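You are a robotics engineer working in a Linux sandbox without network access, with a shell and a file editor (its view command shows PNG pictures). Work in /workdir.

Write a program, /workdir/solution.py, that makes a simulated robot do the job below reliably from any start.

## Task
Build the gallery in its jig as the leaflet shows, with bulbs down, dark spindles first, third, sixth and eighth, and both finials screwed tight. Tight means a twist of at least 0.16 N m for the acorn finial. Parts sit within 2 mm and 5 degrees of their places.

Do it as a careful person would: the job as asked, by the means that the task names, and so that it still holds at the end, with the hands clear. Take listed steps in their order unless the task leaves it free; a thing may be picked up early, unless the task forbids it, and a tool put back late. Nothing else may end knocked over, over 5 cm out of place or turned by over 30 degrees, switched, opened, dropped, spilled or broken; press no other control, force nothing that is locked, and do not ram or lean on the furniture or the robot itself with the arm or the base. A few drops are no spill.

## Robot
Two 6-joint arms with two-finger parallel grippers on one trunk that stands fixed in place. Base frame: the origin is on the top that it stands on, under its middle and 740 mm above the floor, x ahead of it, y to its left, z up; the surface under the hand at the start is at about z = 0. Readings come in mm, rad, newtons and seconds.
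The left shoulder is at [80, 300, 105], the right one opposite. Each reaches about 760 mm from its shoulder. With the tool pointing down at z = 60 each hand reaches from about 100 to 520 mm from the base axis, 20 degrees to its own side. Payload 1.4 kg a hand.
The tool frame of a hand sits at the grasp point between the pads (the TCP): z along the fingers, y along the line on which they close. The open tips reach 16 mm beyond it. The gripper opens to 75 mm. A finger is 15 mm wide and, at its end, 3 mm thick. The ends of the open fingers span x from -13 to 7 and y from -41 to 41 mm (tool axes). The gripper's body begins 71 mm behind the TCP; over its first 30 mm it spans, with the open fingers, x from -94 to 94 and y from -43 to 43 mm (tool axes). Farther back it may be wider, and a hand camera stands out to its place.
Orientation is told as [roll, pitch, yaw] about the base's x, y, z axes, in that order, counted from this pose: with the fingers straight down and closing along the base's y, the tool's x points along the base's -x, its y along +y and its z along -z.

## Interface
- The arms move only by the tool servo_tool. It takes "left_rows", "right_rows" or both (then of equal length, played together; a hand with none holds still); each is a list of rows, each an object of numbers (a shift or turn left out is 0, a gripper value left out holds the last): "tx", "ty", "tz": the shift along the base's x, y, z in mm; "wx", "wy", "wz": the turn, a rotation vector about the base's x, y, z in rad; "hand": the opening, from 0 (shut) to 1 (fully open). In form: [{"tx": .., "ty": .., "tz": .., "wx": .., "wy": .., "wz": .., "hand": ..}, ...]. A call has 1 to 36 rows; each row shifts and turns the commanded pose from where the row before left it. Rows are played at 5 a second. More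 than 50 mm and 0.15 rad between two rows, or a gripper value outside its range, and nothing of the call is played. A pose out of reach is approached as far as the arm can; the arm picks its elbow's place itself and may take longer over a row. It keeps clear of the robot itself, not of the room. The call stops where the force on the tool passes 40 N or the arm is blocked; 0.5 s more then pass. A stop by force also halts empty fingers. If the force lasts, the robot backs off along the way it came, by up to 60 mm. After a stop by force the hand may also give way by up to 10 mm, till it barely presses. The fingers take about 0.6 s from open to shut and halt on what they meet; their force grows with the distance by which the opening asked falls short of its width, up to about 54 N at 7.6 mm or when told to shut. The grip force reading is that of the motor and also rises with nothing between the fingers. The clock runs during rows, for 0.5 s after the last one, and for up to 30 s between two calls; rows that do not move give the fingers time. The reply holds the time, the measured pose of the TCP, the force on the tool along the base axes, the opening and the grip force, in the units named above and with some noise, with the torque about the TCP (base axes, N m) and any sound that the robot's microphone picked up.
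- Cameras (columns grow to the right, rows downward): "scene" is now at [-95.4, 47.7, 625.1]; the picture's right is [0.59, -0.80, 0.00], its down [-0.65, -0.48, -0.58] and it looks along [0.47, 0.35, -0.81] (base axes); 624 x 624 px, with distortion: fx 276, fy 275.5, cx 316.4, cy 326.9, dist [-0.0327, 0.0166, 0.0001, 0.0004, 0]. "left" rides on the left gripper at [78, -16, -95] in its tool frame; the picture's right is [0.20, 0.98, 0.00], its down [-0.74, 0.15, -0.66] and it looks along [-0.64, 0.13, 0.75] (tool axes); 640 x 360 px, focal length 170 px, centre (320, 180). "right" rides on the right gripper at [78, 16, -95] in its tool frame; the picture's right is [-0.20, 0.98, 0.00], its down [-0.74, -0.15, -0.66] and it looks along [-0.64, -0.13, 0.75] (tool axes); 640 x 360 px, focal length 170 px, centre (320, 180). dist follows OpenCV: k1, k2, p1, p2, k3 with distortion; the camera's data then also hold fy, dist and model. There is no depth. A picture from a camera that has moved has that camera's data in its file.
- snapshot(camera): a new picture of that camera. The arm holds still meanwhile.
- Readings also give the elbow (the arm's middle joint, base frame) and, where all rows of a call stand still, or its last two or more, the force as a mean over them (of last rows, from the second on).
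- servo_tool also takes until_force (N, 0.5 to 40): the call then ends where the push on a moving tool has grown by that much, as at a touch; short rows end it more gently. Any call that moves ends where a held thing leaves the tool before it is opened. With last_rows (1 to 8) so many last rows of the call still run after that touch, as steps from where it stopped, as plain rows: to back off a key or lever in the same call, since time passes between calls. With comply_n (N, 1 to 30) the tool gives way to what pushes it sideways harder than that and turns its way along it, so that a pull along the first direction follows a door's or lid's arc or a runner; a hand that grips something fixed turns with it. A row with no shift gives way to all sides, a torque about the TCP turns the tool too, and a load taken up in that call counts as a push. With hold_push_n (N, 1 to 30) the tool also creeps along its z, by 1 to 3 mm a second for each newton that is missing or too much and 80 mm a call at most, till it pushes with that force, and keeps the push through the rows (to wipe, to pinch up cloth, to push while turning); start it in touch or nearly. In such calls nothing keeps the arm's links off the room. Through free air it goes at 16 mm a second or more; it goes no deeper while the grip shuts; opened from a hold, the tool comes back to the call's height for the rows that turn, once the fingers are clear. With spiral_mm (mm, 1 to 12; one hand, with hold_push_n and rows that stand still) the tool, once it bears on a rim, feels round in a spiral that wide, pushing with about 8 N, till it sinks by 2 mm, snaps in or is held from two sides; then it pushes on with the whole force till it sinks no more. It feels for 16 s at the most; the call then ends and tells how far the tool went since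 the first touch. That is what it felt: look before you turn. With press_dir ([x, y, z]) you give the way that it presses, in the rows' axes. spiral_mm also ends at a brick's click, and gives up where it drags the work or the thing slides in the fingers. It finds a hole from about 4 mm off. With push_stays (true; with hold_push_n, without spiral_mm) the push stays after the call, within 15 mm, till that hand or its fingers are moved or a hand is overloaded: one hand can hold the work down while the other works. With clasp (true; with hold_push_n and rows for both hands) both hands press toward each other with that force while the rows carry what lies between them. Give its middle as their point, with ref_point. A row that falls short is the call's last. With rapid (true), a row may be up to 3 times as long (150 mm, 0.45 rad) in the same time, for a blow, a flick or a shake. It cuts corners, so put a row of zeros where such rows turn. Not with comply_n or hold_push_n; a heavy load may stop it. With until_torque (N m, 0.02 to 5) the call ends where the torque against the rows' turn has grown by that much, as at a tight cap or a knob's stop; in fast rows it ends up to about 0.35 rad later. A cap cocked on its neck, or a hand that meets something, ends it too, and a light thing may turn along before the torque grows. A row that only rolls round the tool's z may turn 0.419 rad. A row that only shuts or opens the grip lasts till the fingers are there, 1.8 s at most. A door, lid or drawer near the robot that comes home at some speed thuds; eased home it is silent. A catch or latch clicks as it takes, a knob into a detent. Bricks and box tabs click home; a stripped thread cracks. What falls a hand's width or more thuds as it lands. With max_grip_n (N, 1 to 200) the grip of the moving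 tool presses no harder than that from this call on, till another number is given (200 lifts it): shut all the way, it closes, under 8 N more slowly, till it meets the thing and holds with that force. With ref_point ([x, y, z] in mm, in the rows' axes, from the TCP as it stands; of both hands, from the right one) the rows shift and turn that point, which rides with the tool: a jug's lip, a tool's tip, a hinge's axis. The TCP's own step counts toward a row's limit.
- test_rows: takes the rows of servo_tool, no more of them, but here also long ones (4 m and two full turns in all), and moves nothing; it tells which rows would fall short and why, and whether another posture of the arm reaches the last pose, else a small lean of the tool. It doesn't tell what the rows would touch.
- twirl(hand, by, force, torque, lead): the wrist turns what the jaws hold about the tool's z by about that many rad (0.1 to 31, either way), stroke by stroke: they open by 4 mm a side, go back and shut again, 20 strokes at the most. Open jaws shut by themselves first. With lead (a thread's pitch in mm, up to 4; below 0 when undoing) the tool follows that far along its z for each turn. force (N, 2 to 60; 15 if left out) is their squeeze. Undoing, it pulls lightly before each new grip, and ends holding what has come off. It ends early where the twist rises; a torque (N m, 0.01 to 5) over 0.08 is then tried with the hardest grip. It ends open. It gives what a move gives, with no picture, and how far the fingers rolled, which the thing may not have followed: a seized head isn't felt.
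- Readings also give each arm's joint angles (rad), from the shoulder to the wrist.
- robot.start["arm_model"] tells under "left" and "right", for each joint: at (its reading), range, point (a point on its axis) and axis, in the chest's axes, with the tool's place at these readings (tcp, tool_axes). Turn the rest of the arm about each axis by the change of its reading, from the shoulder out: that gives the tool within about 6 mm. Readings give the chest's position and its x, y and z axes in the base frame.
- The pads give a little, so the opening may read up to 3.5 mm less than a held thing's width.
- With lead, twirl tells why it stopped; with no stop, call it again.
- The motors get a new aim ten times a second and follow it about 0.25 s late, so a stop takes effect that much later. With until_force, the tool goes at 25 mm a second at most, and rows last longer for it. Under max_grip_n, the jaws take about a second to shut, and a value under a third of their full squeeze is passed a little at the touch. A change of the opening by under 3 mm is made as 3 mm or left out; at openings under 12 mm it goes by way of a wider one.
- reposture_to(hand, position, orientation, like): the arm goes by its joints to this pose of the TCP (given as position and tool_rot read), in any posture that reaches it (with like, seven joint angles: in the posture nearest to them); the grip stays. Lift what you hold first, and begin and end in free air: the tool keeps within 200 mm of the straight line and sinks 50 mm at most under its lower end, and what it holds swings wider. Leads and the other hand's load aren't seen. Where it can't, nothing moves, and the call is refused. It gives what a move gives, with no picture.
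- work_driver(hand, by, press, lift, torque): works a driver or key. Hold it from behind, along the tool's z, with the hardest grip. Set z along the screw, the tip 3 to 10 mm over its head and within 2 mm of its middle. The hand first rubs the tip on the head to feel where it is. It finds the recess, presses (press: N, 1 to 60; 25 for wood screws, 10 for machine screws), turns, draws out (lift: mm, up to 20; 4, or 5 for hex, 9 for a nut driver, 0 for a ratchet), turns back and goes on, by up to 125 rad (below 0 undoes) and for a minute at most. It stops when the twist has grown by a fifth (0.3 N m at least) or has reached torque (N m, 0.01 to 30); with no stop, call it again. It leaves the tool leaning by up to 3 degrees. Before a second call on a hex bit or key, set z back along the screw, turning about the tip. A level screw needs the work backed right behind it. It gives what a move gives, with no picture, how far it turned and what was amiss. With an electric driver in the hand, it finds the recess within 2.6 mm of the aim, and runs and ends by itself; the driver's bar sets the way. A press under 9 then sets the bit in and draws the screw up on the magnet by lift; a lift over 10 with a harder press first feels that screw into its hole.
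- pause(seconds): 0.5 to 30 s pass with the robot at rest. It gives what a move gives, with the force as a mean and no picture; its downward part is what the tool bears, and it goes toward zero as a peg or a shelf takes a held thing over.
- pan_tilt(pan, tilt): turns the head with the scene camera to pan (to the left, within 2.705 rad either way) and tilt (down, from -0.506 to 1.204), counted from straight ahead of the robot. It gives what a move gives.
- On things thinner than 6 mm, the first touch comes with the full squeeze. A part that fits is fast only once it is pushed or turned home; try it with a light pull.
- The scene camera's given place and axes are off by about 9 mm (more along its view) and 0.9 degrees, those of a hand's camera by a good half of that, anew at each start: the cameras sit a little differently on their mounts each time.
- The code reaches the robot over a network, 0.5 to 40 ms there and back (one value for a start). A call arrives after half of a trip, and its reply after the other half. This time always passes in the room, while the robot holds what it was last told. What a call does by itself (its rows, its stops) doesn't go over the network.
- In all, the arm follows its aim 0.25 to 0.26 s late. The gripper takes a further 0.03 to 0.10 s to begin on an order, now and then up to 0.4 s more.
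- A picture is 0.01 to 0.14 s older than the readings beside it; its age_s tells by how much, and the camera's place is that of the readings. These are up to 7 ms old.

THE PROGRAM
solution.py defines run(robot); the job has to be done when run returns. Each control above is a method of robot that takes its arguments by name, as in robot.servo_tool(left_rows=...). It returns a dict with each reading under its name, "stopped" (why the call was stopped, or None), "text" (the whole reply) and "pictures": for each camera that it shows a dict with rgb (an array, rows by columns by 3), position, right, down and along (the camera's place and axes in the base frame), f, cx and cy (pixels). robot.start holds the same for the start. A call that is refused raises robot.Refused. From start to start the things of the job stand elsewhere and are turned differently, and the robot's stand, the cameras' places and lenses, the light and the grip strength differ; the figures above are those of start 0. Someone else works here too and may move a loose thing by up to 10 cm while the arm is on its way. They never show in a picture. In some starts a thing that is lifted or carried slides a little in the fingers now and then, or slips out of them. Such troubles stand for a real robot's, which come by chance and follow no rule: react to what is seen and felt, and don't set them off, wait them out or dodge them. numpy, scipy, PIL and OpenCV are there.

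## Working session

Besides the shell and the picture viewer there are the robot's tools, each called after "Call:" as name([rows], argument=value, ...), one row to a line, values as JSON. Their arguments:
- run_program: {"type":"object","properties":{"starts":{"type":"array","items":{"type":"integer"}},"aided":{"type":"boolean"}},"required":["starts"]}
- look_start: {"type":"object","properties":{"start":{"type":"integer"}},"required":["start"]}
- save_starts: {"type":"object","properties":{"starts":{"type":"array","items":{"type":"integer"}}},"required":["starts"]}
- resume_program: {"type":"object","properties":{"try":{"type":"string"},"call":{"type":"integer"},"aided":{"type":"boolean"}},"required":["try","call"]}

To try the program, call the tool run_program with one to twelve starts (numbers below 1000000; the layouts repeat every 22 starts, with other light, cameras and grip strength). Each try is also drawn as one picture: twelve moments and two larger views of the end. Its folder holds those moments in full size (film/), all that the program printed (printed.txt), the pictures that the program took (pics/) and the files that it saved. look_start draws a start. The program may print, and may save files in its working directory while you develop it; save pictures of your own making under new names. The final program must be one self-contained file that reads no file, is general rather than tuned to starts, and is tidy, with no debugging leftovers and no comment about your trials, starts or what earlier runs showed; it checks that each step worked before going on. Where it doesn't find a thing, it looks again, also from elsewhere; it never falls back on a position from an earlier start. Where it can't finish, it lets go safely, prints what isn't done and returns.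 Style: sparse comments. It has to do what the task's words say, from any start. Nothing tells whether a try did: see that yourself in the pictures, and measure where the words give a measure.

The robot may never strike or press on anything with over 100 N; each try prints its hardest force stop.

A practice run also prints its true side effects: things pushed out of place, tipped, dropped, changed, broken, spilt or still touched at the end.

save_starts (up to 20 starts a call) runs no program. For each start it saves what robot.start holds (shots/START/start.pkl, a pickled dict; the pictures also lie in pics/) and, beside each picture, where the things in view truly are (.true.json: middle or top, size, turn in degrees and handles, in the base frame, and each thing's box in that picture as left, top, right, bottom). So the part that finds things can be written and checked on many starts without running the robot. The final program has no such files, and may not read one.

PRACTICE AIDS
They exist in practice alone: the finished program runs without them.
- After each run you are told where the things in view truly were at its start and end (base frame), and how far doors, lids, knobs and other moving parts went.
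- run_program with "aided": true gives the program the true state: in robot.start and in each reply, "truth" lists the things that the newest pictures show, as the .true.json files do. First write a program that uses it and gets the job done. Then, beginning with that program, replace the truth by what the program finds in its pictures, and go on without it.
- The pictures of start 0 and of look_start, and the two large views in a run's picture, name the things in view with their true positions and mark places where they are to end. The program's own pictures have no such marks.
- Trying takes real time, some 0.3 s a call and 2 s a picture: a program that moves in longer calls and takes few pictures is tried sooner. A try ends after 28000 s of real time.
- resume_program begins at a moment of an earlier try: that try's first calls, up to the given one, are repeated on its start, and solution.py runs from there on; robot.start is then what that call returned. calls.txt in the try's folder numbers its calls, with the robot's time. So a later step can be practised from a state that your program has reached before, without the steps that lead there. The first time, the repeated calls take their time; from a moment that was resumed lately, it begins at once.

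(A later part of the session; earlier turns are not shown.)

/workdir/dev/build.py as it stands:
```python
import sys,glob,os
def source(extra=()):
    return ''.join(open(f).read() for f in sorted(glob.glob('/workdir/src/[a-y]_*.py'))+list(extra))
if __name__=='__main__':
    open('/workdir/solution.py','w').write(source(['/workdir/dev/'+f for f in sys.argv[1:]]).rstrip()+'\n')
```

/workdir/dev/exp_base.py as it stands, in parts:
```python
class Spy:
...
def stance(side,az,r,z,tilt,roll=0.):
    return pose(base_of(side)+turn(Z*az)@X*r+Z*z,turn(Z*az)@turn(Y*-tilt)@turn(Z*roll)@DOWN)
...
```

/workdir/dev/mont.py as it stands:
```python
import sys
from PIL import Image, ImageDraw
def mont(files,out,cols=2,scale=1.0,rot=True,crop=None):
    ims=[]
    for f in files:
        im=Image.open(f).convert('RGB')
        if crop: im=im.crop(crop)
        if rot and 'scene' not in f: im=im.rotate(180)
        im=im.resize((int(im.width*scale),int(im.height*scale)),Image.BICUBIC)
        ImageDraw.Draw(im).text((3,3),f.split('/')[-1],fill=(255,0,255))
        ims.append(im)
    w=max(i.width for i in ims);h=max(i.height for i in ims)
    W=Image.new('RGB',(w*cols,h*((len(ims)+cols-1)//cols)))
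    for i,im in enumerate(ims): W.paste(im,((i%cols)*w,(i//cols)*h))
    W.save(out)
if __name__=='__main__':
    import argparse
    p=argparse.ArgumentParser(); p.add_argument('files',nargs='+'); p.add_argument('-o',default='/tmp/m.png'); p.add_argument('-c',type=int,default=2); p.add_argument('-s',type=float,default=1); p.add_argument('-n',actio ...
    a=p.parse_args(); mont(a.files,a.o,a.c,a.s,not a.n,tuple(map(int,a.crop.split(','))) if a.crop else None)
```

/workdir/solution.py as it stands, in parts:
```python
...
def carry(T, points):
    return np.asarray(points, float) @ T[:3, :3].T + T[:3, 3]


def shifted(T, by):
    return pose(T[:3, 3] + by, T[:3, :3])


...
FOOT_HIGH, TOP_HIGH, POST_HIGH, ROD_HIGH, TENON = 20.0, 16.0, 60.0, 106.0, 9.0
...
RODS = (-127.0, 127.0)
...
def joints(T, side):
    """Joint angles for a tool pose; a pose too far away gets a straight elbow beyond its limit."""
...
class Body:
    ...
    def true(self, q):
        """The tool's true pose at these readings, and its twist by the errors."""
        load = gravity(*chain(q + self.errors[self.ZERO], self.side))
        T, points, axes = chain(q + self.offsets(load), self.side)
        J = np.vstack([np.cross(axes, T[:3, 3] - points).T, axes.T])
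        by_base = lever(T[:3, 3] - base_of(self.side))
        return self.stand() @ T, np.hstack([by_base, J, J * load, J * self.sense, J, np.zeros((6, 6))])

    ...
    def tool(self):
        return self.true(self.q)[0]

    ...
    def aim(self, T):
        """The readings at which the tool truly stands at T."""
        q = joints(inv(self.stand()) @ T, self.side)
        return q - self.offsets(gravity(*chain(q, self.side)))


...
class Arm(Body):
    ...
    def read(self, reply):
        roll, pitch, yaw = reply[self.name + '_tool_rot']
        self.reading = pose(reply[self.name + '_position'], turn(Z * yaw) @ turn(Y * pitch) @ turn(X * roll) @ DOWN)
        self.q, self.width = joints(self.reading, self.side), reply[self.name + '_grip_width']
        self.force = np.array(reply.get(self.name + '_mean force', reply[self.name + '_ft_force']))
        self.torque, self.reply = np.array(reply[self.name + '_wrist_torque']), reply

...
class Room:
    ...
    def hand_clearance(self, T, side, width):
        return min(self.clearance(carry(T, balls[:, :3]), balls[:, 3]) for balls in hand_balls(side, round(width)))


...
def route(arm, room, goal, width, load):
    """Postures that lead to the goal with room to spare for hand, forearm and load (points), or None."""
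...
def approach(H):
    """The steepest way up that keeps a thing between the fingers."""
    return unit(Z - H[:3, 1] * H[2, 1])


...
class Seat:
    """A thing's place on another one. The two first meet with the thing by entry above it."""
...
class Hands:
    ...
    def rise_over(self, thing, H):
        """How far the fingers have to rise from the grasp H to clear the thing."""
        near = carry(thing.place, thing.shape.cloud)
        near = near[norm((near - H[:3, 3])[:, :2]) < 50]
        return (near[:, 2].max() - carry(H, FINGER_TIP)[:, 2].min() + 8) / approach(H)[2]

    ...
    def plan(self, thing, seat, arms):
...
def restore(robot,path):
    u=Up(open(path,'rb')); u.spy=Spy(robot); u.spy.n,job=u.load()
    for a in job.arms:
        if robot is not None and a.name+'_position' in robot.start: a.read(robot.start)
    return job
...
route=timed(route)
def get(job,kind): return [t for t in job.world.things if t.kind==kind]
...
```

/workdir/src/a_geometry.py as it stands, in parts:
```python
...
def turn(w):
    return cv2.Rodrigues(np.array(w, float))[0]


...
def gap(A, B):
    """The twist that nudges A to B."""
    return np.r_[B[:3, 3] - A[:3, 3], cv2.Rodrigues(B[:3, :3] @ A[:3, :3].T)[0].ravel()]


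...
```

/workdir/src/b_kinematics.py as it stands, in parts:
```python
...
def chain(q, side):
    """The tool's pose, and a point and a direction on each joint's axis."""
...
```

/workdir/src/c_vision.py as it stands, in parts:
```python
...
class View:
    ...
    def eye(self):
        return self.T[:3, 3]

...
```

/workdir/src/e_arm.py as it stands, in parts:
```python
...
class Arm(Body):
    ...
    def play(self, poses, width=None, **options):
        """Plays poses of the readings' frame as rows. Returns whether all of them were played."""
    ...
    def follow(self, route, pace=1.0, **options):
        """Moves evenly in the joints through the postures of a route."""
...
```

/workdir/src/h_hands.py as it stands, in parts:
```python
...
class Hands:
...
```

```bash
cd /workdir; cat runs/010_start13/printed.txt | cut -c1-260 | tail -120
```

```text
look 18 [59] t79 [ 0.5  0.1 -0.6 -1.4 -3.8  0.8] ji85 fo81 to82 po100 sp91 sp93 sp95 *sp89 fi94 fi100 st95 bo100 [-0.2 -0.3  0.2  7.  -7.3 -2.5]
look 19 [61] t80 [ 0.2  0.3 -0.1 -0.8 -2.3  3.6] ji91 fo82 to80 po100 sp94 sp94 sp93 *sp91 fi88 fi100 st95 bo94 [-0.1 -0.   0.   0.9 -3.2 -0.3]
   attempt 0 [0.35 1.19 5.28] [-0.43 -0.36 -4.6 ] [1.6 1.1 0.9]
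   home tool [318.1  263.02 108.69] lag [-0.39  0.58  2.12] F [-4.4  0.3  5.5] M [ 0.02  0.07 -0.01] w 12.5 51.3
   miss [-0.43  0.64 -0.38]
look 20 [66] t86 [ 0.2  0.2  0.1 -0.3 -1.9 -1.6] ji87 fo85 to80 po86 sp89 sp93 sp95 sp91 fi88 fi100 st95 bo95 
   off [ 0.08 -0.07  0.01  2.52 -8.37  0.02]
PLAN spindle 2.03 tilt 10 0.1s
look 21 [68] t89 [-0.3  0.4  0.6  2.3 -2.8 -3. ] ji87 fo83 sp85 sp89 sp87 sp84 sp96 sp96 sp86 st94 
look 22 [71] t92 [ 0.5  0.4  0.1  1.2 -0.8  0.5] ji85 fo90 sp82 sp89 sp86 sp83 sp96 sp93 st96 
   taken tool [329.1   93.69 102.32] lag [-0.97  0.23 -0.39] F [-2.   0.7 -2.6] M [-0.06 -0.02  0.03] w 12.5 51.4
look 23 [77] t100 [ 0.9  0.7 -0.5 -2.4 -3.2  2.6] ji86 fo85 to69 po89 sp100 *sp92 sp93 sp88 sp91 fi94 fi96 st98 bo95 [-0.1  0.1 -0.1  2.1 -1.4 -0.4]
look 24 [79] t101 [ 0.1  0.2  0.  -2.   0.2 -0.8] ji87 fo83 to82 po94 *sp92 sp89 sp95 sp91 fi97 fi95 st97 bo95 [ 0.   0.  -0.  -0.   0.1  0. ]
   attempt 0 [-1.28 -1.94  2.92] [ 0.1  -1.12 -4.15] [ 0.5 -0.8  1. ]
   home tool [317.71 290.15 107.99] lag [-0.43 -0.09  1.75] F [1.5 0.6 6.7] M [0.01 0.11 0.  ] w 12.5 50.9
   miss [-0.29 -0.21 -0.79]
look 25 [84] t107 [ 0.5  0.1 -0.   1.8 -0.8 -1.8] ji87 fo87 to78 po93 sp94 sp88 sp93 sp94 fi94 fi97 st98 bo90 
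   off [-0.03 -0.18 -0.02 -0.13 -6.5   0.01]
PLAN spindle 2.07 tilt 20 0.1s
look 26 [86] t111 [ 0.2  0.8  0.3  1.9 -1.  -0.3] ji37 sp95 sp93 st98 
look 27 [89] t113 [ 1.   1.   0.2  0.5 -0.3  4. ] ji48 sp84 sp91 sp89 st99 
   taken tool [329.7   19.94 100.7 ] lag [ 1.02  0.83 -1.56] F [-0.9  1.1 -2. ] M [ 0.03 -0.07 -0.01] w 12.5 51.4
look 28 [96] t123 [ 0.8 -0.7 -0.4 -0.8 -1.5 -0.8] ji88 fo84 to80 po85 sp92 sp95 *sp85 sp88 fi91 fi97 st98 bo94 [ 0.6 -0.2  0.1  6.5 -0.1 -2.3]
look 29 [98] t124 [ 0.   0.7  0.   1.1 -1.7  5. ] ji86 fo81 to87 po83 sp92 sp91 *sp88 sp85 fi88 fi97 st96 bo100 [-0.1 -0.  -0.   0.3 -2.2 -0.1]
   attempt 0 [-1.6   1.48  2.52] [-0.27  0.07 -5.71] [1.7 0.3 2. ]
   home tool [316.64 318.89 107.4 ] lag [-0.75  0.72  1.82] F [ 0.4  0.9 10.2] M [ 0.    0.14 -0.03] w 12.5 51.1
   miss [-0.47  0.7  -0.74]
look 30 [103] t130 [ 0.2  0.4 -0.1 -1.5 -0.5  1.4] ji92 fo84 to86 po87 sp87 sp93 sp90 sp85 fi94 fi97 st99 bo87 
   off [-0.02 -0.03 -0.   -0.74 -8.26  0.04]
PLAN spindle 2.12 tilt 10 0.1s
look 31 [105] t134 [ 0.1  0.5  0.6  2.8 -1.6  0. ] ji74 fo69 sp94 sp99 sp92 st95 
look 32 [108] t136 [-0.1 -0.1 -0.  -0.6 -1.  -0.3] ji75 sp92 sp93 sp88 st96 
   taken tool [274.9   18.17 102.51] lag [ 0.56 -0.84 -1.07] F [ 0.1 -0.9 -0.6] M [ 0.   -0.01  0.03] w 12.5 50.6
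look 33 [113] t145 [ 0.7 -0.7 -0.1 -0.5 -1.  -1.7] ji94 fo84 to80 po92 sp96 sp92 *sp91 sp92 sp91 fi94 fi97 st99 bo95 [-0.4  0.  -0.1  2.6 -1.5 -0.5]
look 34 [115] t146 [ 0.2  0.4 -0.   0.2 -1.4  2.1] ji93 fo81 to78 po92 sp94 sp94 *sp93 sp94 sp95 fi94 fi97 st96 bo100 [-0.1  0.  -0.1 -0.8 -3.9  0.1]
   attempt 0 [-0.45 -0.56  1.41] [-0.29 -0.59 -5.26] [0.2 0.3 1.9]
   home tool [317.15 346.07 108.6 ] lag [-0.74 -0.48  2.06] F [2.7 0.6 7.4] M [0.01 0.04 0.02] w 12.5 50.7
   miss [-0.49 -0.55 -0.49]
look 35 [120] t152 [ 0.  -0.2  0.1 -0.6 -2.  -0.9] ji94 fo83 to81 po88 sp94 sp89 sp85 sp83 sp92 fi88 fi100 st96 bo90 
   off [ 0.06 -0.15  0.01 -0.41 -9.58  0.03]
PLAN spindle 2.06 tilt 10 0.1s
look 36 [122] t156 [-0.1  0.4  0.   1.4 -2.5 -1.1] ji73 fo83 sp90 sp76 sp84 sp94 sp90 st94 
look 37 [124] t157 [ 0.1  0.5  0.1 -0.2 -0.9  0.9] ji81 fo94 sp97 sp88 sp82 sp94 st96 
   taken tool [275.29  93.97 103.13] lag [ 1.19 -0.28 -0.63] F [-1.1  0.9 -3.1] M [0.   0.   0.01] w 12.2 51.1
look 38 [130] t167 [ 0.5  0.2 -0.3 -2.7 -2.5  1.9] ji91 fo82 to88 po87 *sp89 sp97 sp91 sp88 sp81 sp95 fi94 fi100 st97 bo95 [-0.1 -0.   0.1  5.7 -4.5 -1. ]
look 39 [132] t168 [ 0.3  0.1 -0.   0.8 -1.1  1.6] ji93 fo81 to84 po90 *sp89 sp95 sp93 sp86 sp86 sp97 fi97 fi100 st96 bo95 [ 0.2  0.   0.  -0.5  2.6  0.1]
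   attempt 0 [ 0.33 -1.75  4.3 ] [ 0.3  -0.2  -3.87] [0.4 0.8 0.8]
   home tool [319.26 373.48 107.75] lag [ 0.37 -0.97  1.77] F [1.5 1.4 7.5] M [-0.04  0.06 -0.01] w 12.2 51.4
   miss [ 0.01 -0.69 -0.66]
look 40 [137] t174 [ 0.1 -0.1  0.1 -0.3 -0.5 -0.5] ji93 fo83 to82 po88 sp88 sp96 sp92 sp95 sp89 sp94 fi88 fi97 st97 bo86 
   off [ 0.05 -0.14 -0.02  0.48 -6.4  -0.01]
PLAN spindle 2.10 tilt 10 0.1s
look 41 [139] t178 [ 0.   0.8  0.4  1.3 -0.5  1.3] ji62 sp84 sp94 st93 
look 42 [142] t180 [ 0.7  0.7 -0.1  0.3 -2.3  4.5] ji62 sp87 sp93 st96 
   taken tool [219.68  17.86 100.39] lag [ 0.88 -1.06 -1.89] F [-0.4  0.7 -2.6] M [-0.03 -0.04  0.02] w 12.5 50.7
look 43 [149] t191 [ 0.5  0.3 -0.3 -1.9 -2.2  2.8] ji95 fo85 to81 po88 sp89 sp89 sp91 *sp86 sp91 sp88 sp94 fi88 fi100 st97 bo84 [-0.   0.1 -0.   2.7 -2.2 -0.5]
look 44 [151] t192 [ 0.4 -0.4 -0.2 -0.2 -1.7 -1.9] ji96 fo85 to85 po85 sp94 sp95 sp90 *sp84 sp89 sp89 sp93 fi91 fi100 st99 bo84 [-0.   0.  -0.  -0.3 -2.1  0. ]
   attempt 0 [-0.59 -2.51  1.94] [-0.15 -0.73 -3.64] [0.3 0.3 0.8]
   home tool [319.09 400.79 106.91] lag [ 0.38 -1.91  2.28] F [-0.5  0.8  2.3] M [-0.02  0.04 -0.05] w 12.5 50.8
   miss [ 0.34 -1.35 -0.21]
look 45 [156] t198 [ 0.1 -0.1 -0.1 -0.  -1.5 -0.1] ji92 fo83 to80 po86 sp91 sp98 sp90 sp86 sp89 sp97 sp96 fi93 fi100 st93 bo84 
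   off [ 0.04 -0.01  0.01 -1.16 -4.98 -0.01]
PLAN spindle 2.46 tilt 20 0.2s
look 46 [158] t202 [-0.1  0.5 -0.4 -0.4 -0.9 -1.2] ji81 fo91 sp75 sp87 sp96 st92 
look 47 [160] t204 [ 0.2  0.4 -0.1  0.3 -1.   2.9] ji70 fo87 sp74 sp78 sp96 st97 
   taken tool [217.25  94.67 102.26] lag [-0.17 -0.95 -1.45] F [ 0.  -0.1 -1.3] M [-0.05 -0.06  0.  ] w 12.5 50.9
look 48 [167] t214 [ 0.6 -0.3 -0.3 -1.3 -2.3 -1.7] ji96 fo76 to98 po78 po89 *sp84 sp91 sp90 sp99 sp86 sp82 sp86 fi84 fi97 bo88 [ 1.6  0.3 -0.1 -2.7 13.4  1.1]
look 49 [169] t216 [ 0.4  0.6 -0.2 -1.1  0.6  4.4] ji93 fo86 to98 po82 po89 *sp77 sp91 sp86 sp86 sp91 sp86 fi84 fi100 bo84 [ 0.   0.1  0.  -1.4  2.6  0.5]
   attempt 0 [-3.64  1.51  2.71] [ 1.33  2.33 -1.49] [ 0.5  1.2 10.5]
   attempt 1 [-1.74  0.47  0.63] [-0.57  0.64 -1.3 ] [0.4 1.4 9.2]
look 50 [174] t221 [0.1 0.1 0.5 0.9 0.6 1. ] ji94 fo70 to96 po82 po89 *sp56 sp93 sp84 sp94 sp87 sp84 fi88 fi97 bo82 [-0. -0. -0.  0.  0. -0.]
   attempt 2 [-0.88  0.31  2.21] [-0.73 -0.82 -0.85] [-0.1  1.3  8.7]
   attempt 3 [-0.11 -0.61  3.35] [ 2.74  0.62 -1.13] [1.5 0.2 8.1]
look 51 [179] t226 [ 0.5 -0.6 -0.3 -1.5 -1.2 -1.7] ji89 fo76 to88 po84 po95 *sp49 sp90 sp83 sp95 sp89 sp82 fi84 fi100 bo75 [-0. -0.  0. -0. -0.  0.]
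   attempt 4 [-0.29 -1.44  1.59] [ 2.55 -0.81 -2.46] [ 0.1 -0.7  8.4]
   attempt 5 [-2.28 -1.34  0.97] [-1.26 -1.23 -2.97] [1.9 1.6 7.4]
look 52 [184] t231 [ 0.4 -0.2  0.2 -0.4 -0.2 -1.2] ji86 fo83 to93 po84 po91 *sp32 sp92 sp80 sp93 sp88 sp87 fi91 fi97 bo81 [-0. -0.  0. -0. -0.  0.]
   attempt 6 [-0.8  -1.32  1.71] [-2.55 -1.66 -3.45] [0.3 0.  5.4]
   home tool [321.19 431.   109.48] lag [4.87 0.77 4.55] F [-0.4  0.1  6.2] M [-0.1   0.17 -0.01] w 12.5 50.9
   miss [6.62 1.37 1.84]
look 53 [189] t237 [ 0.1  0.6 -0.1 -1.4 -0.9  4.1] ji91 fo85 to91 po81 po89 sp22 sp94 sp94 sp96 sp84 sp85 fi88 fi97 bo90 
   off [-0.    0.    0.   -0.   -0.    0.05]
CHECKPOINT spindles call 189 t 237.4
PLAN post 2.42 tilt 20 0.1s
  [190] heard: thud
look 54 [191] t241 [ 0.3  0.6 -0.9 -1.8  0.7  3.6] po83 po62 fi92 fi97 bo88 
look 55 [194] t243 [ 0.6 -0.1 -0.4 -0.7  0.1  0.2] po78 po62 fi92 fi86 bo96 
   taken tool [228.73 750.34  90.18] lag [ 1.59 -0.78 -0.99] F [-1.  -2.7 -2.6] M [0.04 0.   0.  ] w 21.3 51.0
look 56 [200] t253 [ 0.2 -0.5 -0.3 -2.2  0.2 -3.3] ji96 fo51 *po71 sp27 sp9 sp10 st97 [ 0.7  0.3  0.1  3.9  3.5 -1.4]
look 57 [202] t255 [ 0.1  0.   0.5 -2.5 -4.7  1.9] ji91 fo49 *po72 sp43 sp12 sp9 st96 [ 0.1  0.   0.   0.1  2.1 -0. ]
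   attempt 0 [0.36 0.55 8.5 ] [-0.09 -0.16  3.56] [-4.1  1.6 22.6]
   attempt 1 [ 0.28 -0.68  8.23] [-0.26 -0.77  3.06] [-5.3  3.3 23. ]
look 58 [207] t260 [ 0.1  0.5  0.5 -1.2 -3.3  2.8] ji95 fo52 *po71 sp12 sp11 st96 [ 0.   0.   0.  -0.3  1.   0.1]
   attempt 2 [ 1.43 -0.22  8.43] [0.82 0.17 3.62] [-4.   2.  24.2]
   attempt 3 [ 1.49 -0.2   8.5 ] [0.88 0.26 3.27] [-3.3  1.9 24.8]
look 59 [212] t265 [ 0.1 -0.2  0.5 -1.3 -0.3 -0.3] ji93 fo47 *po74 sp12 sp8 st96 [ 0.   0.   0.  -0.3  0.8  0.1]
   attempt 4 [ 1.92 -0.29  8.62] [ 2.03 -0.29 -4.26] [ 0.3 -0.2  2. ]
   nearly tool [318.88 205.96 116.12] lag [ 1.54 -2.6   4.84] F [ 1.7  1.2 10.7] M [-0.06  0.33 -0.03] w 21.3 50.5
[ 1.5  -2.5   9.12]
   home tool [318.49 206.9  112.77] lag [ 1.02 -1.46  8.57] F [-1.9  2.1 22.6] M [ 0.06  0.56 -0.01] w 21.6 51.2
   miss [ 1.85 -1.83  5.82]
look 60 [218] t275 [ 0.1  0.3 -0.1  1.6  2.   2.5] ji77 fo47 po35 sp13 sp14 sp10 st95 
   off [ 0.   -0.    0.   -0.   -0.    0.05]
PLAN post 2.24 tilt 20 0.1s
look 61 [220] t280 [ 1.1 -0.4 -0.2 -0.2 -1.   1.3] to86 po86 fi100 fi97 bo100 
look 62 [223] t282 [ 1.  -0.5 -0.5 -1.2  0.3 -0.2] to88 po79 fi100 fi100 bo100 
   taken tool [328.67 698.72  91.85] lag [ 0.1  -0.97  0.3 ] F [ 0.6  0.9 -0.2] M [ 0.01  0.   -0.03] w 22.9 51.3
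look 63 [229] t290 [-0.1  0.1  0.1  0.8  0.2  0.8] ji78 fo78 to87 *po69 sp30 sp19 fi75 bo99 [ 1.   0.   0.3 -2.   1.8  0.7]
look 64 [231] t291 [ 0.1  0.3 -0.4 -0.5  1.3  2.4] ji87 fo85 to88 *po72 sp39 sp14 fi81 bo99 [ 0.   0.   0.   0.3  0.9 -0.1]
   attempt 0 [-1.8  -2.51  1.89] [-0.95 -2.4  -0.5 ] [-1.4  0.7 12.5]
   attempt 1 [ 0.2  -0.72  3.39] [ 0.02 -1.04 -0.28] [-1.3 -1.9 10.1]
look 65 [236] t296 [ 0.1 -0.3  0.   0.3 -1.5 -1.7] ji81 fo84 to87 *po69 sp39 sp25 fi69 bo99 [ 0.  -0.   0.   0.4  1.  -0.1]
   attempt 2 [ 1.57 -0.14  2.95] [-0.36  0.51 -4.64] [4.5 1.6 2.9]
   nearly tool [316.79 456.88 115.98] lag [-0.75 -1.29  2.8 ] F [3.2 0.2 2.6] M [-0.02  0.02  0.05] w 22.9 51.2
[-0.99 -1.3   7.74]
   home tool [317.07 455.98 109.11] lag [-0.58 -2.    3.31] F [1.7 1.4 6.4] M [-0.14  0.11 -0.02] w 22.9 51.3
   miss [-0.65 -2.08  0.86]
look 66 [242] t306 [ 0.3 -0.3  0.2 -1.2 -1.6  0.2] ji73 fo81 to91 po75 sp40 sp44 sp26 fi81 fi97 bo99 
   off [ -0.01  -0.1    0.04 -11.69  -7.89  -0.07]
CHECKPOINT posts call 242 t 305.8
```

View /workdir/start0/pics/000_scene.png

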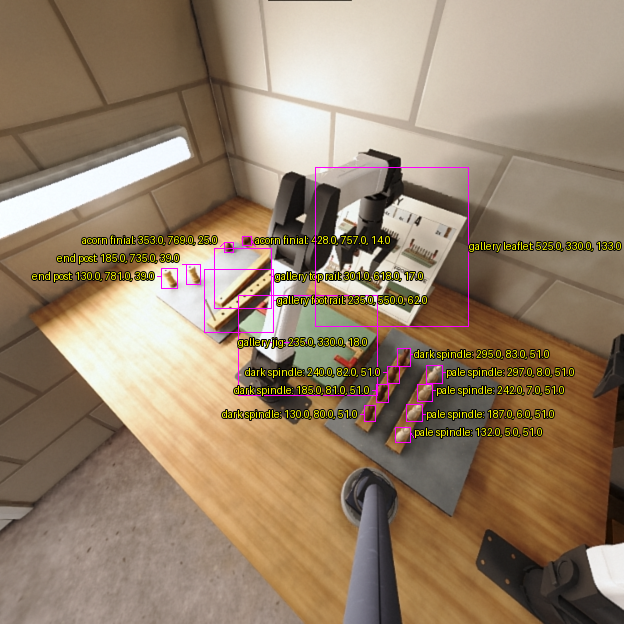

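```bash
cd /workdir; python dev/mont.py -n -s 0.7 -c 2 runs/010_start13/ov04[89].jpg runs/010_start13/ov05[0-3].jpg; sed -n 160,200p runs/010_start13/calls.txt | cut -c1-200
```

```text
160 203.5 s snapshot
161 204.7 s servo_tool
162 205.4 s servo_tool
163 206.1 s servo_tool
164 208.3 s servo_tool
165 209.4 s servo_tool
166 214.2 s servo_tool
167 214.2 s snapshot
168 215.8 s servo_tool
169 215.8 s snapshot
170 217.6 s servo_tool
171 218.5 s servo_tool
172 219.8 s servo_tool
173 220.8 s servo_tool
174 220.8 s snapshot
175 222.7 s servo_tool
176 223.6 s servo_tool
177 224.9 s servo_tool
178 225.9 s servo_tool
179 225.9 s snapshot
180 227.6 s servo_tool
181 228.6 s servo_tool
182 229.9 s servo_tool
183 230.8 s servo_tool
184 230.8 s snapshot
185 232.6 s servo_tool
186 233.9 s servo_tool
187 236.1 s servo_tool
188 237.4 s servo_tool
189 237.4 s snapshot
190 240.9 s servo_tool
191 240.9 s snapshot
192 242.0 s servo_tool
193 243.2 s servo_tool
194 243.2 s snapshot
195 244.3 s servo_tool
196 245.1 s servo_tool
197 247.2 s servo_tool
198 248.4 s servo_tool
199 253.4 s servo_tool
200 253.4 s snapshot
```

View /tmp/m.png

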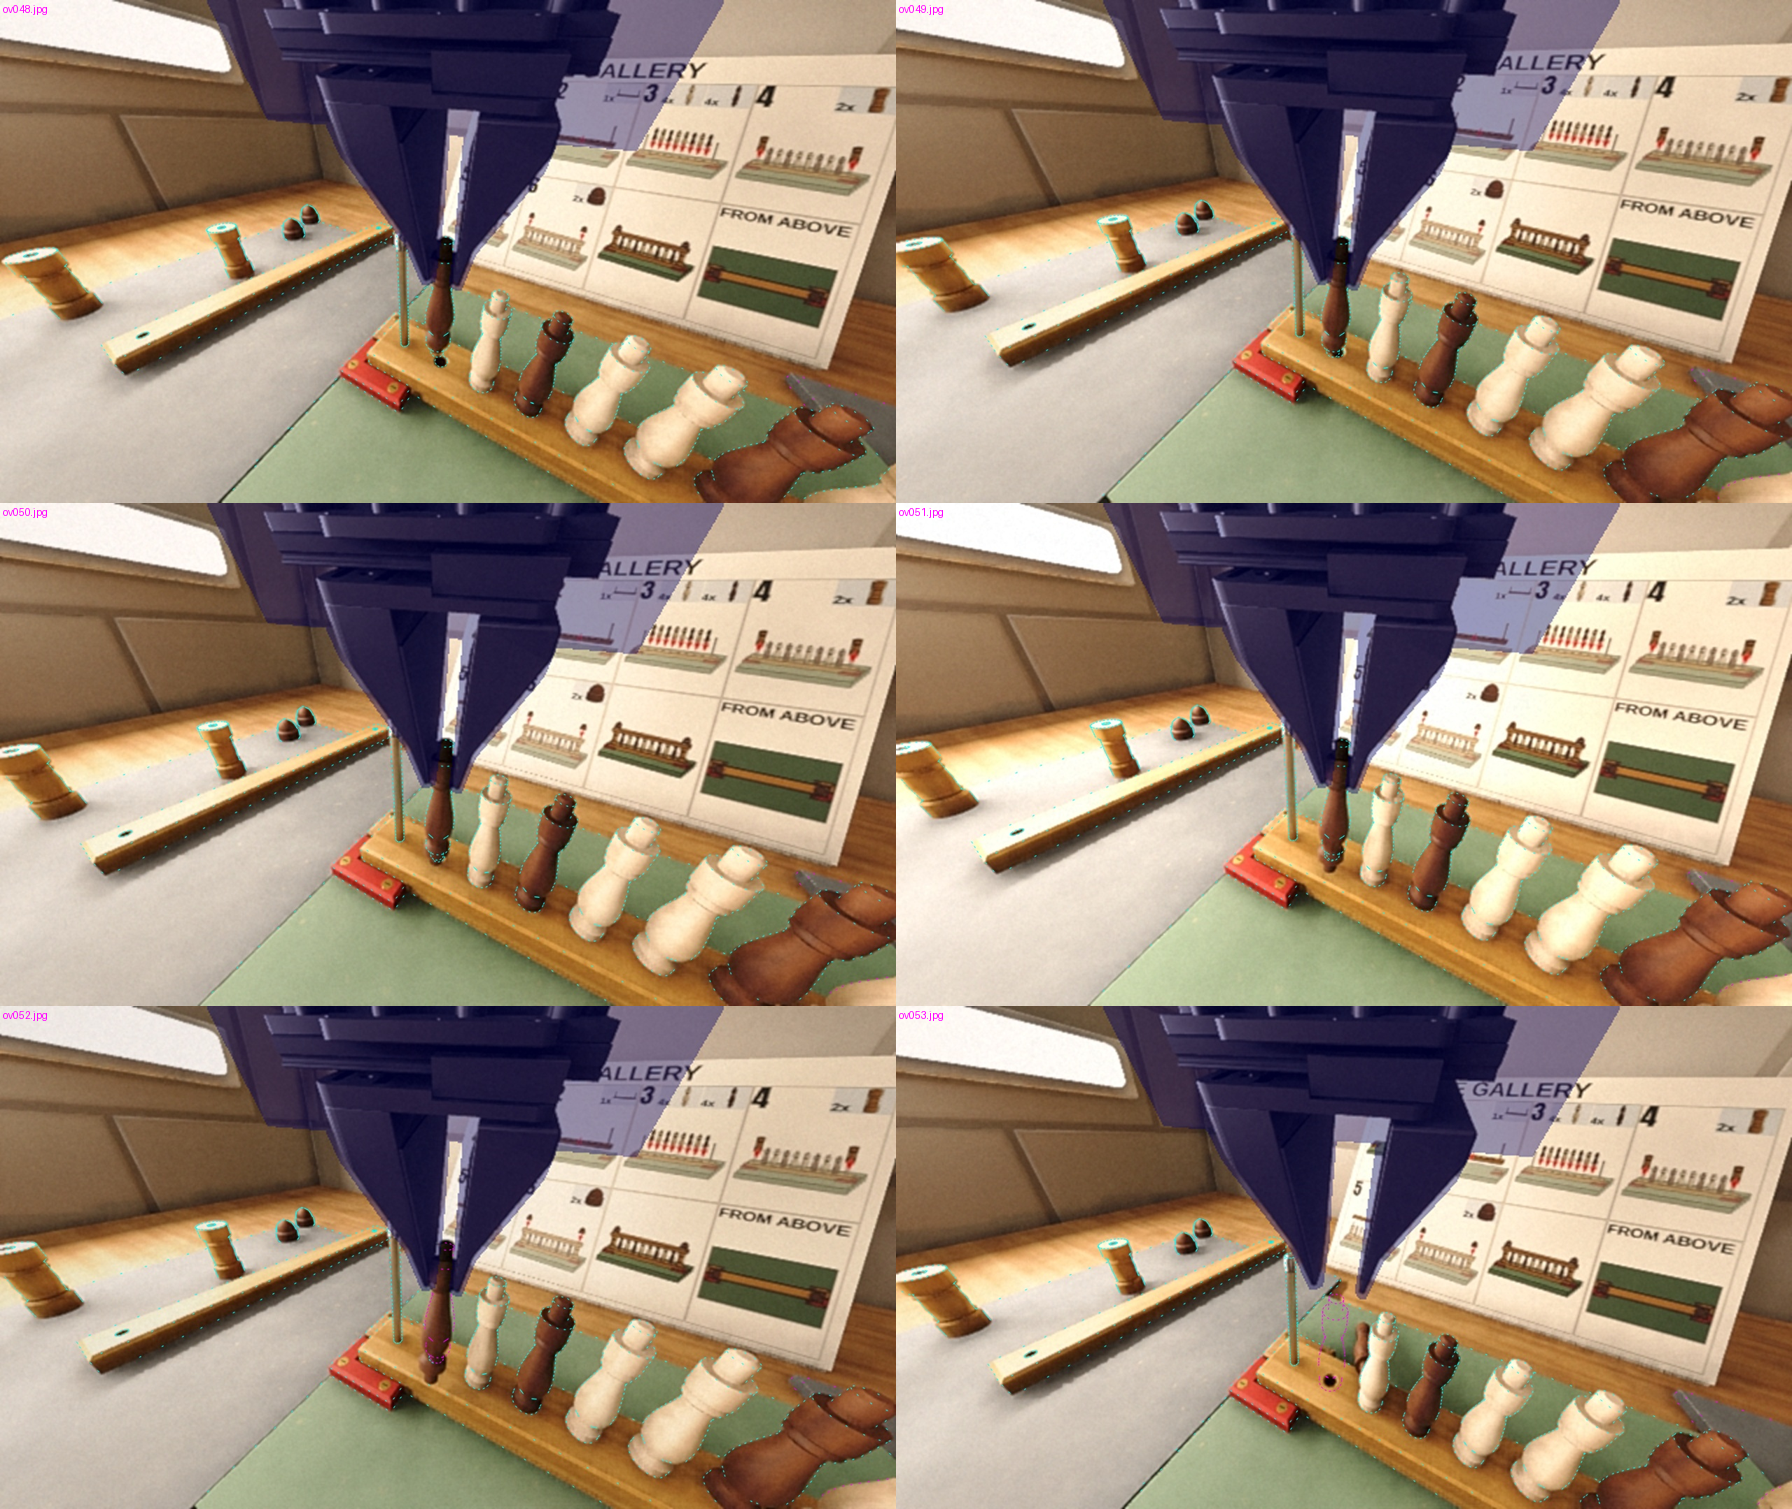

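View /workdir/runs/010_start13/film.png

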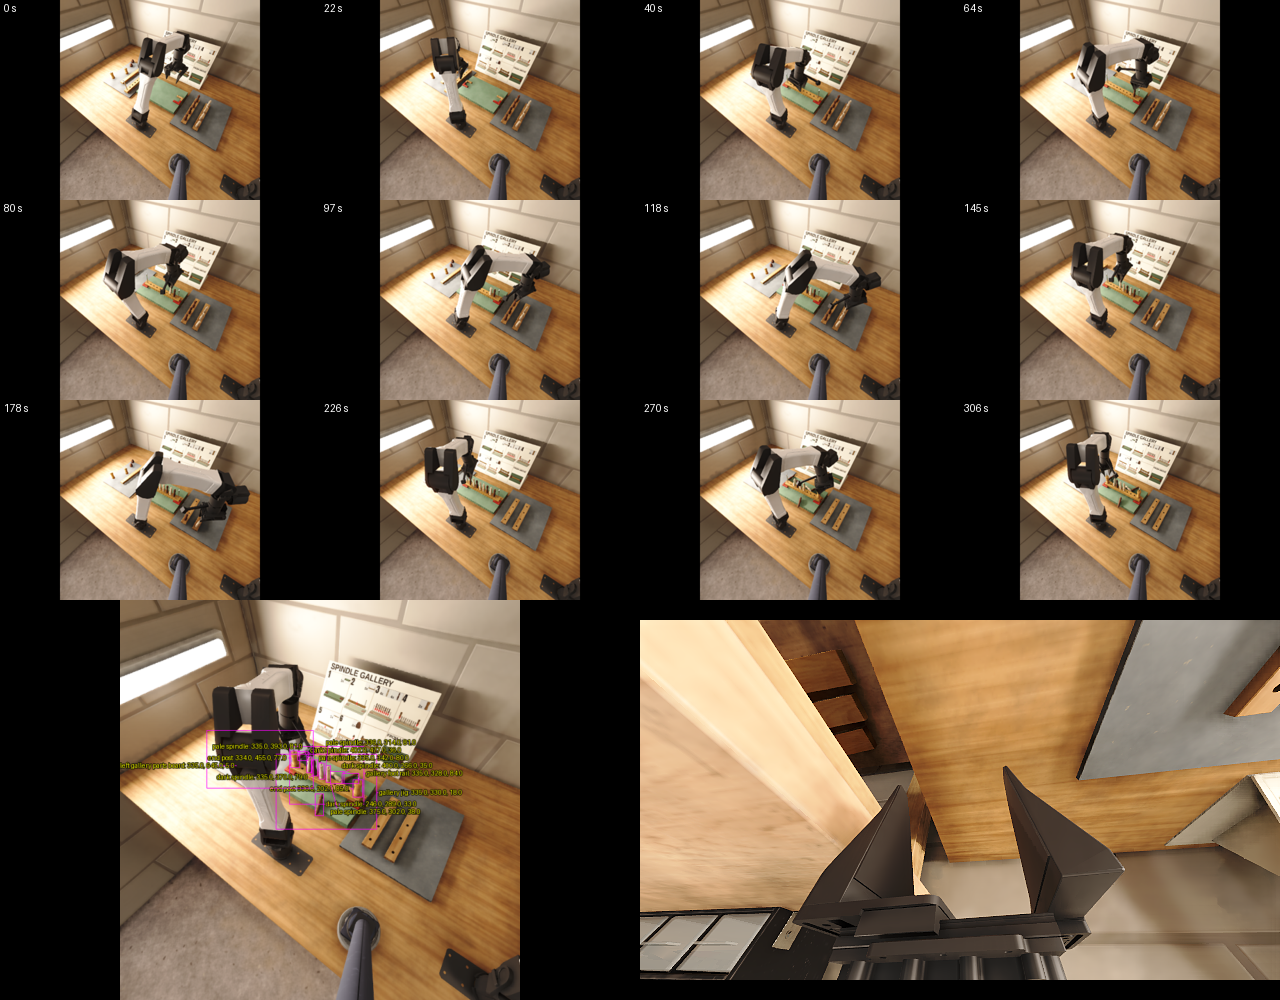

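```bash
cd /workdir; cat > dev/dbg1.py <<'E'
import sys; sys.path.insert(0,'/workdir/dev')
exec(open('/workdir/runs/010_start13/solution.py').read())
for run_ in ('010_start13','010_start3'):
    class R: start={}; Refused=Exception
    J=restore(R,f'/workdir/runs/{run_}/spindles.pkl'); a=J.arms[0]; foot=get(J,'foot rail')[0]
    t=get(J,'post')[0]; seat=Seat(foot,RODS[0],FOOT_HIGH,86)
    cost,a,grip,grasp=J.plan(t,seat,J.arms[:1])
    H=t.T@grasp; rise=J.rise_over(t,H); goal=a.aim(shifted(H,approach(H)*rise))
    room=J.room(); way=route(a,room,goal,37,None)
    q=joints(a.sent,1); print(run_,'tool',a.tool[:3,3],'w',a.width,'rods',carry(foot.T,[(-127,0,106),(127,0,106)]))
    for g in way:
        for f in np.linspace(0,1,13):
            T=a.true(q+(g-q)*f)[0]; print('  ',T[:3,3],'%.1f %.1f'%(room.hand_clearance(T,1,37),room.hand_clearance(T,1,21)))
        q=g; print('--')
E
python dev/dbg1.py
```

```text
010_start13 tool [317.66 429.76 138.06] w 21.6 rods [[319.59 205.83 131.87]
 [319.33 459.83 132.05]]
   [315.74 431.38 137.8 ] 1.1 8.3
   [321.7  455.93 140.1 ] 10.2 2.8
   [325.65 481.64 141.28] 7.9 7.9
   [327.4  508.33 141.36] 26.8 30.0
   [326.82 535.78 140.33] 30.0 30.0
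   [323.76 563.74 138.2 ] 30.0 30.0
   [318.14 591.96 134.98] 30.0 30.0
   [309.86 620.17 130.71] 30.0 30.0
   [298.9  648.08 125.39] 30.0 30.0
   [285.25 675.4  119.06] 30.0 30.0
   [268.92 701.85 111.75] 30.0 30.0
   [249.99 727.12 103.5 ] 19.1 21.1
   [228.54 750.94  94.34] 11.1 8.1
--
010_start3 tool [230.17 429.39 136.39] w 21.4 rods [[234.95 205.58 131.81]
 [233.28 459.57 131.86]]
   [229.45 430.03 137.41] 2.0 8.6
   [234.02 454.32 141.93] 10.2 2.2
   [236.39 480.06 145.01] 6.4 6.7
   [236.29 506.98 146.62] 26.1 30.0
   [233.5  534.8  146.73] 30.0 30.0
   [227.82 563.18 145.34] 30.0 30.0
   [219.13 591.77 142.44] 30.0 30.0
   [207.32 620.18 138.03] 30.0 30.0
   [192.34 648.02 132.13] 30.0 30.0
   [174.22 674.89 124.76] 30.0 30.0
   [153.01 700.36 115.94] 30.0 30.0
   [128.84 724.05 105.73] 21.2 23.7
   [101.87 745.57  94.17] 11.0 8.0
--
```

```bash
cd /workdir; cat > dev/exp5.py <<'E'
def run(robot):
    J=Hands(Spy(robot)); a=J.arms[0]; rng=np.random.default_rng(1)
    a.follow([joints(stance(1,0,280,210,.35),1)])
    def lag(): return np.r_[gap(a.sent,a.reading)[:3],(a.q-joints(a.sent,1))*1e3]
    log={}
    for rep in range(6):
      for mode in ('plain','slow','dither','circle'):
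        T=stance(1,rng.uniform(-.4,.5),rng.uniform(200,300),125,.2,rng.uniform(-.5,.5)); q=joints(T,1)
        a.follow([joints(shifted(T,Z*40),1)])
        out=[lag()]
        if mode=='plain': a.play([shifted(T,Z*z) for z in(25,10,0,0)])
        if mode=='slow': a.play([shifted(T,Z*z) for z in(28,18,10,6,4,2,1,0)])
        if mode=='dither': a.play([shifted(T,Z*z) for z in(25,10)]+[chain(q+s*np.array([1,1,-1,1,1,1])*1e-3,1)[0] for s in(14,14,-10,-10,7,7,-4,-4,2,0)])
        if mode=='circle': a.play([shifted(T,Z*z) for z in(25,10)]+[shifted(T,turn(Z*k*1.6)@X*r) for k,r in enumerate(np.linspace(4,0,10))])
        out.append(lag())
        for z in(-2,-4,-6):
            a.play([shifted(T,Z*z)]); out.append(lag())
        log.setdefault(mode,[]).append(out)
    for m,v in log.items():
        v=np.array(v); print(m); print(' rms',np.sqrt((v**2).mean(0))); print(' mean',v.mean(0))
    print(np.array(log['plain'][0])); print(np.array(log['slow'][0])); print(np.array(log['dither'][0]))
    T=stance(1,0,260,125,.2,0); q=joints(T,1); a.follow([q])
    for j in (0,2,4):
        out=[]
        for s in list(range(0,20,2))+list(range(16,-2,-2)):
            a.play([chain(q+np.eye(6)[j]*s*1e-3,1)[0]]); out.append([s,*((a.q-q)*1e3)])
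        print('joint',j); print(np.array(out).T.round(1))
E
python dev/build.py devlib.py exp_base.py exp5.py; python dev/mock.py 13 | tail -3
```

```text
 [ 0.  2.  4.  6.  8. 10. 12. 14. 16. 18. 16. 14. 12. 10.  8.  6.  4.  2.  0.]
 [ 0. -0. -0. -0. -0. -0. -0. -0. -0. -0. -0. -0. -0. -0. -0. -0. -0. -0.  0.]]
time 188.2999999999994 looks 0
```

Call:
run_program(starts=[13], aided=true)

```text
start 13: the program ran to its end; ended at 195 s after 179 calls; force stops 0; side effects: none; picture: runs/011_start13/film.png
truly, at the start (base frame, mm): gallery jig middle [335.0, 330.0, 18.0], turned -90.0 degrees; gallery foot rail middle [335.0, 550.0, 62.0], turned 0.0 degrees; gallery top rail middle [384.0, 638.0, 17.0], turned 177.0 degrees; end post middle [245.0, 750.0, 39.0], turned 179.0 degrees; end post middle [347.0, 697.0, 39.0], turned -173.0 degrees; dark spindle middle [235.0, 90.0, 51.0], turned -90.0 degrees; dark spindle middle [290.0, 90.0, 51.0], turned -90.0 degrees; dark spindle middle [345.0, 90.0, 51.0], turned -90.0 degrees; dark spindle middle [400.0, 90.0, 51.0], turned -90.0 degrees; pale spindle middle [235.0, 15.0, 51.0], turned -90.0 degrees; pale spindle middle [290.0, 15.0, 51.0], turned -90.0 degrees; pale spindle middle [345.0, 15.0, 51.0], turned -90.0 degrees; pale spindle middle [400.0, 15.0, 51.0], turned -90.0 degrees; acorn finial middle [439.0, 734.0, 25.0], turned 87.0 degrees; acorn finial middle [490.0, 764.0, 25.0], turned 111.0 degrees; gallery leaflet middle [625.0, 330.0, 133.0], turned -90.0 degrees
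truly, at the end (base frame, mm): gallery jig middle [335.0, 330.0, 18.0], turned -90.0 degrees; gallery foot rail middle [335.0, 550.0, 62.0], turned 0.0 degrees; gallery top rail middle [384.0, 638.0, 17.0], turned 177.0 degrees; end post middle [347.0, 697.0, 39.0], turned -173.0 degrees; dark spindle middle [235.0, 90.0, 51.0], turned -90.0 degrees; dark spindle middle [290.0, 90.0, 51.0], turned -90.0 degrees; dark spindle middle [345.0, 90.0, 51.0], turned -90.0 degrees; dark spindle middle [400.0, 90.0, 51.0], turned -90.0 degrees; pale spindle middle [235.0, 15.0, 51.0], turned -90.0 degrees; pale spindle middle [290.0, 15.0, 51.0], turned -90.0 degrees; pale spindle middle [345.0, 15.0, 51.0], turned -90.0 degrees; pale spindle middle [400.0, 15.0, 51.0], turned -90.0 degrees; acorn finial middle [439.0, 734.0, 25.0], turned 87.0 degrees; acorn finial middle [490.0, 764.0, 25.0], turned 111.0 degrees; gallery leaflet middle [625.0, 330.0, 133.0], turned -90.0 degrees; right gallery parts board middle [335.0, 15.0, 11.0], turned -90.0 degrees
 -3.84  6.51  1.09  1.64]
 [-0.79 -0.44 -0.3   0.83  0.64  0.6   3.12  0.8   0.21]]
[[ -1.43   1.74   1.3   -6.26  -2.91  -2.71   4.49   0.94 -10.58]
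 [ -0.53  -0.06  -0.9   -1.99  -1.42   4.79  -2.71  -1.49   2.43]
 [ -1.13  -0.16   0.5   -2.51  -1.8   -0.46   4.93  -1.68   1.94]
 [ -0.83   0.04   0.9   -2.84  -0.48  -3.18   6.33  -1.74   1.61]
 [ -0.73  -0.66   0.2   -0.    -1.04   0.07   3.63  -1.58   2.44]]
joint 0
[[ 0.   2.   4.   6.   8.  10.  12.  14.  16.  18.  16.  14.  12.  10.   8.   6.   4.   2.   0. ]
 [-4.2 -3.8 -2.3  1.2  3.5  5.2  5.2 10.9 11.3 13.6 12.8 12.8 10.9 10.9  9.5  6.3  4.3  2.  -1.5]
 [-7.9 -4.8 -4.8 -3.7 -4.8 -6.4 -6.4 -6.7 -6.7 -4.4 -4.4 -4.4 -5.6 -5.6 -6.6 -8.1 -7.7 -7.7 -7.3]
 [14.9  9.3  9.4  5.5  6.2  8.   8.   9.1  9.1  6.5  6.9  6.9  8.8  8.8 10.1 10.3  9.2  8.8  9.7]
 [-9.  -8.5 -8.5 -5.8 -5.3 -5.6 -5.6 -6.4 -6.4 -4.1 -4.5 -4.5 -5.2 -5.2 -6.6 -5.3 -4.5 -4.1 -5.3]
 [-0.2 -0.4 -0.1 -0.4 -0.3 -1.2 -1.2 -0.6 -0.5 -0.5 -0.6 -0.6 -0.6 -0.6  1.5 -0.7 -0.1 -0.4 -0.3]
 [-1.2 -1.7 -0.3 -1.7 -1.5 -5.7 -5.7 -3.  -2.7 -2.4 -3.1 -3.1 -3.  -3.  -2.5 -3.6 -0.7 -2.  -1.5]]
joint 2
[[ 0.   2.   4.   6.   8.  10.  12.  14.  16.  18.  16.  14.  12.  10.   8.   6.   4.   2.   0. ]
 [-1.5  0.1  0.1 -2.7 -5.8 -6.2 -4.2 -4.6 -3.  -4.7 -5.  -5.8 -5.8 -2.4 -2.4 -2.7 -1.1  0.6  0.9]
 [-7.  -7.3 -7.3 -0.6 -1.4 -2.  -4.3 -2.8 -6.  -7.9 -6.  -5.1 -5.1 -1.3 -2.  -2.8  0.6 -1.4 -1. ]
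 [ 8.9  9.3  9.3  7.3  7.2 13.3 15.8 19.1 25.3 31.4 24.9 21.2 20.8 13.4 12.5  7.7  5.7  2.8  3.3]
 [-4.9 -4.9 -4.9 -3.6 -2.8 -3.2 -3.5 -4.3 -6.2 -8.5 -5.8 -6.2 -5.8 -2.1 -2.4  1.1  1.7  1.6  0.7]
 [-0.3 -0.4 -0.4 -2.5 -2.7 -2.8 -2.8 -2.9 -2.9 -2.5 -2.9 -2.7 -2.7 -2.4 -2.4 -2.5 -2.6  1.5 -0.4]
 [-1.5 -1.9 -1.9 -2.7 -3.7 -4.1 -4.1 -4.5 -4.9 -2.7 -4.9 -3.7 -3.7 -2.3 -2.3 -2.7 -3.1 -2.3 -2.1]]
joint 4
[[ 0.   2.   4.   6.   8.  10.  12.  14.  16.  18.  16.  14.  12.  10.   8.   6.   4.   2.   0. ]
 [ 1.3 -0.3 -4.  -4.  -0.7 -0.7 -0.7 -0.7 -0.7 -3.  -1.1 -1.1 -1.1  0.  -0.4 -3.5 -3.5 -0.5 -0.5]
 [-1.  -0.3 -1.4 -1.  -1.8 -1.8 -1.8 -1.8 -1.8 -2.2 -2.2 -2.6 -2.6 -2.2 -1.8 -2.1 -1.6 -1.7 -1.7]
 [ 2.9  2.6  2.8  2.5  3.3  3.3  3.3  3.3  3.3  4.   4.   4.4  4.8  4.4  4.4  4.7  4.2  0.4  0.4]
 [ 1.1  0.7  1.6  1.5  1.5  1.5  1.5  1.5  1.5  1.1  1.1  1.2  0.8  0.7  0.3 -1.6 -0.7  0.3  0.3]
 [-0.7 -0.6 -1.  -1.   9.1  9.1  9.1  9.1  9.1  9.   9.   9.   9.   9.2  9.1  3.9  3.9  4.1  4.1]
 [-3.6 -3.2 -4.9 -4.9 -4.6 -4.6 -4.6 -4.6 -4.6 -4.9 -5.  -5.  -5.  -3.9 -4.3 -5.4 -5.4 -4.4 -4.4]]
```

```bash
cd /workdir; head -48 runs/011_start13/printed.txt
```

```text
plain
 rms [[1.59 2.13 1.11 7.5  5.17 6.68 5.34 2.77 8.93]
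 [1.17 1.18 0.51 4.27 2.36 1.68 4.68 2.73 5.51]
 [1.27 1.03 0.65 3.87 2.75 3.45 5.88 2.85 5.24]
 [1.35 0.96 0.53 3.43 2.87 2.82 4.69 2.13 4.51]
 [1.03 0.87 0.53 3.3  2.22 3.57 4.37 1.93 3.89]]
 mean [[-0.29 -1.14 -0.33  2.94 -1.64  3.44 -2.7  -0.59  4.79]
 [-0.97 -0.49  0.08  1.66  0.13 -0.4   3.99 -0.87  2.89]
 [-1.04 -0.37  0.4   1.42  0.11 -1.62  5.55 -0.9   2.49]
 [-1.06 -0.29  0.25  1.16 -0.3  -0.6   4.44 -0.58  2.87]
 [-0.71  0.01  0.22  0.11  0.47 -1.21  3.92 -0.33  1.47]]
slow
 rms [[1.31 1.29 1.64 4.2  5.65 9.97 8.29 2.87 8.23]
 [0.99 0.81 0.47 2.31 2.03 1.74 4.49 1.72 5.38]
 [1.19 0.81 0.65 2.21 2.82 3.38 4.83 1.77 4.88]
 [0.94 0.67 0.77 1.45 2.59 3.33 5.18 1.91 5.02]
 [1.18 0.79 0.59 2.06 2.71 3.5  5.15 1.93 4.29]]
 mean [[-0.56  0.89 -1.03 -2.02 -3.86  7.39 -4.41  0.51 -7.  ]
 [-0.86  0.09  0.03  0.02 -0.1  -0.21  3.97  0.39 -3.95]
 [-0.93 -0.06  0.1   0.72 -0.33 -0.1   3.92  0.57 -3.26]
 [-0.83  0.2   0.38 -0.14 -0.11 -1.41  4.82  0.5  -3.42]
 [-0.96  0.37  0.33 -0.74 -0.46 -0.85  4.94  0.57 -3.36]]
dither
 rms [[0.7  1.78 1.94 5.9  3.16 8.67 7.19 2.45 8.55]
 [0.6  0.53 0.68 3.33 2.93 4.39 3.65 2.74 4.08]
 [0.62 0.72 0.56 3.72 2.02 3.35 4.38 2.68 4.71]
 [0.72 0.77 0.82 3.79 1.48 3.48 5.94 2.79 5.41]
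 [0.78 0.78 0.47 3.53 2.07 2.67 4.66 2.41 4.94]]
 mean [[-0.05  1.36 -0.23 -4.86 -0.05  0.85 -0.49  0.44 -5.24]
 [-0.17  0.38 -0.25 -2.11  0.11  1.1  -0.47 -1.23 -2.31]
 [-0.35  0.59  0.23 -3.14 -0.41 -0.44  1.94 -1.32 -3.01]
 [-0.49  0.43  0.57 -2.25 -0.24 -1.95  3.98 -1.37 -3.25]
 [-0.7   0.41  0.22 -2.22 -0.55 -0.29  3.3  -1.49 -3.02]]
circle
 rms [[1.09 1.87 1.18 6.36 5.93 8.33 6.56 2.99 9.49]
 [0.97 0.68 0.79 3.21 2.38 4.26 1.94 2.85 4.84]
 [1.23 0.64 0.42 2.61 2.12 2.89 4.9  3.01 4.72]
 [1.02 0.62 0.74 2.92 1.71 2.22 4.46 2.89 4.99]
 [0.94 0.72 0.33 4.46 1.77 1.28 3.43 2.95 4.92]]
 mean [[-0.02  0.14 -0.43 -1.21 -1.36  2.64 -4.14 -1.25 -1.79]
 [-0.72  0.34 -0.57 -1.67 -0.72  2.79 -0.16 -1.1  -3.05]
 [-1.04  0.37  0.23 -2.13 -0.69 -0.36  4.5  -1.7  -3.43]
 [-0.99  0.1   0.17 -1.21 -0.48 -0.3   4.17 -1.43 -3.7 ]
 [-0.9   0.34  0.15 -2.12 -0.59 -0.06  3.02 -1.22 -2.83]]
[[-1.6  -3.38  0.3  10.71 -6.3   5.53  0.42  2.01 13.31]
 [-0.8  -1.88 -0.1   6.22 -0.68  1.07  2.08  2.19  9.71]
 [-1.2  -1.48  0.    4.89 -2.19  2.28  2.36  1.93  8.41]
 [-0.9  -1.68  0.7   5.62 -1.21 -1.54  5.18  1.68  7.16]
```

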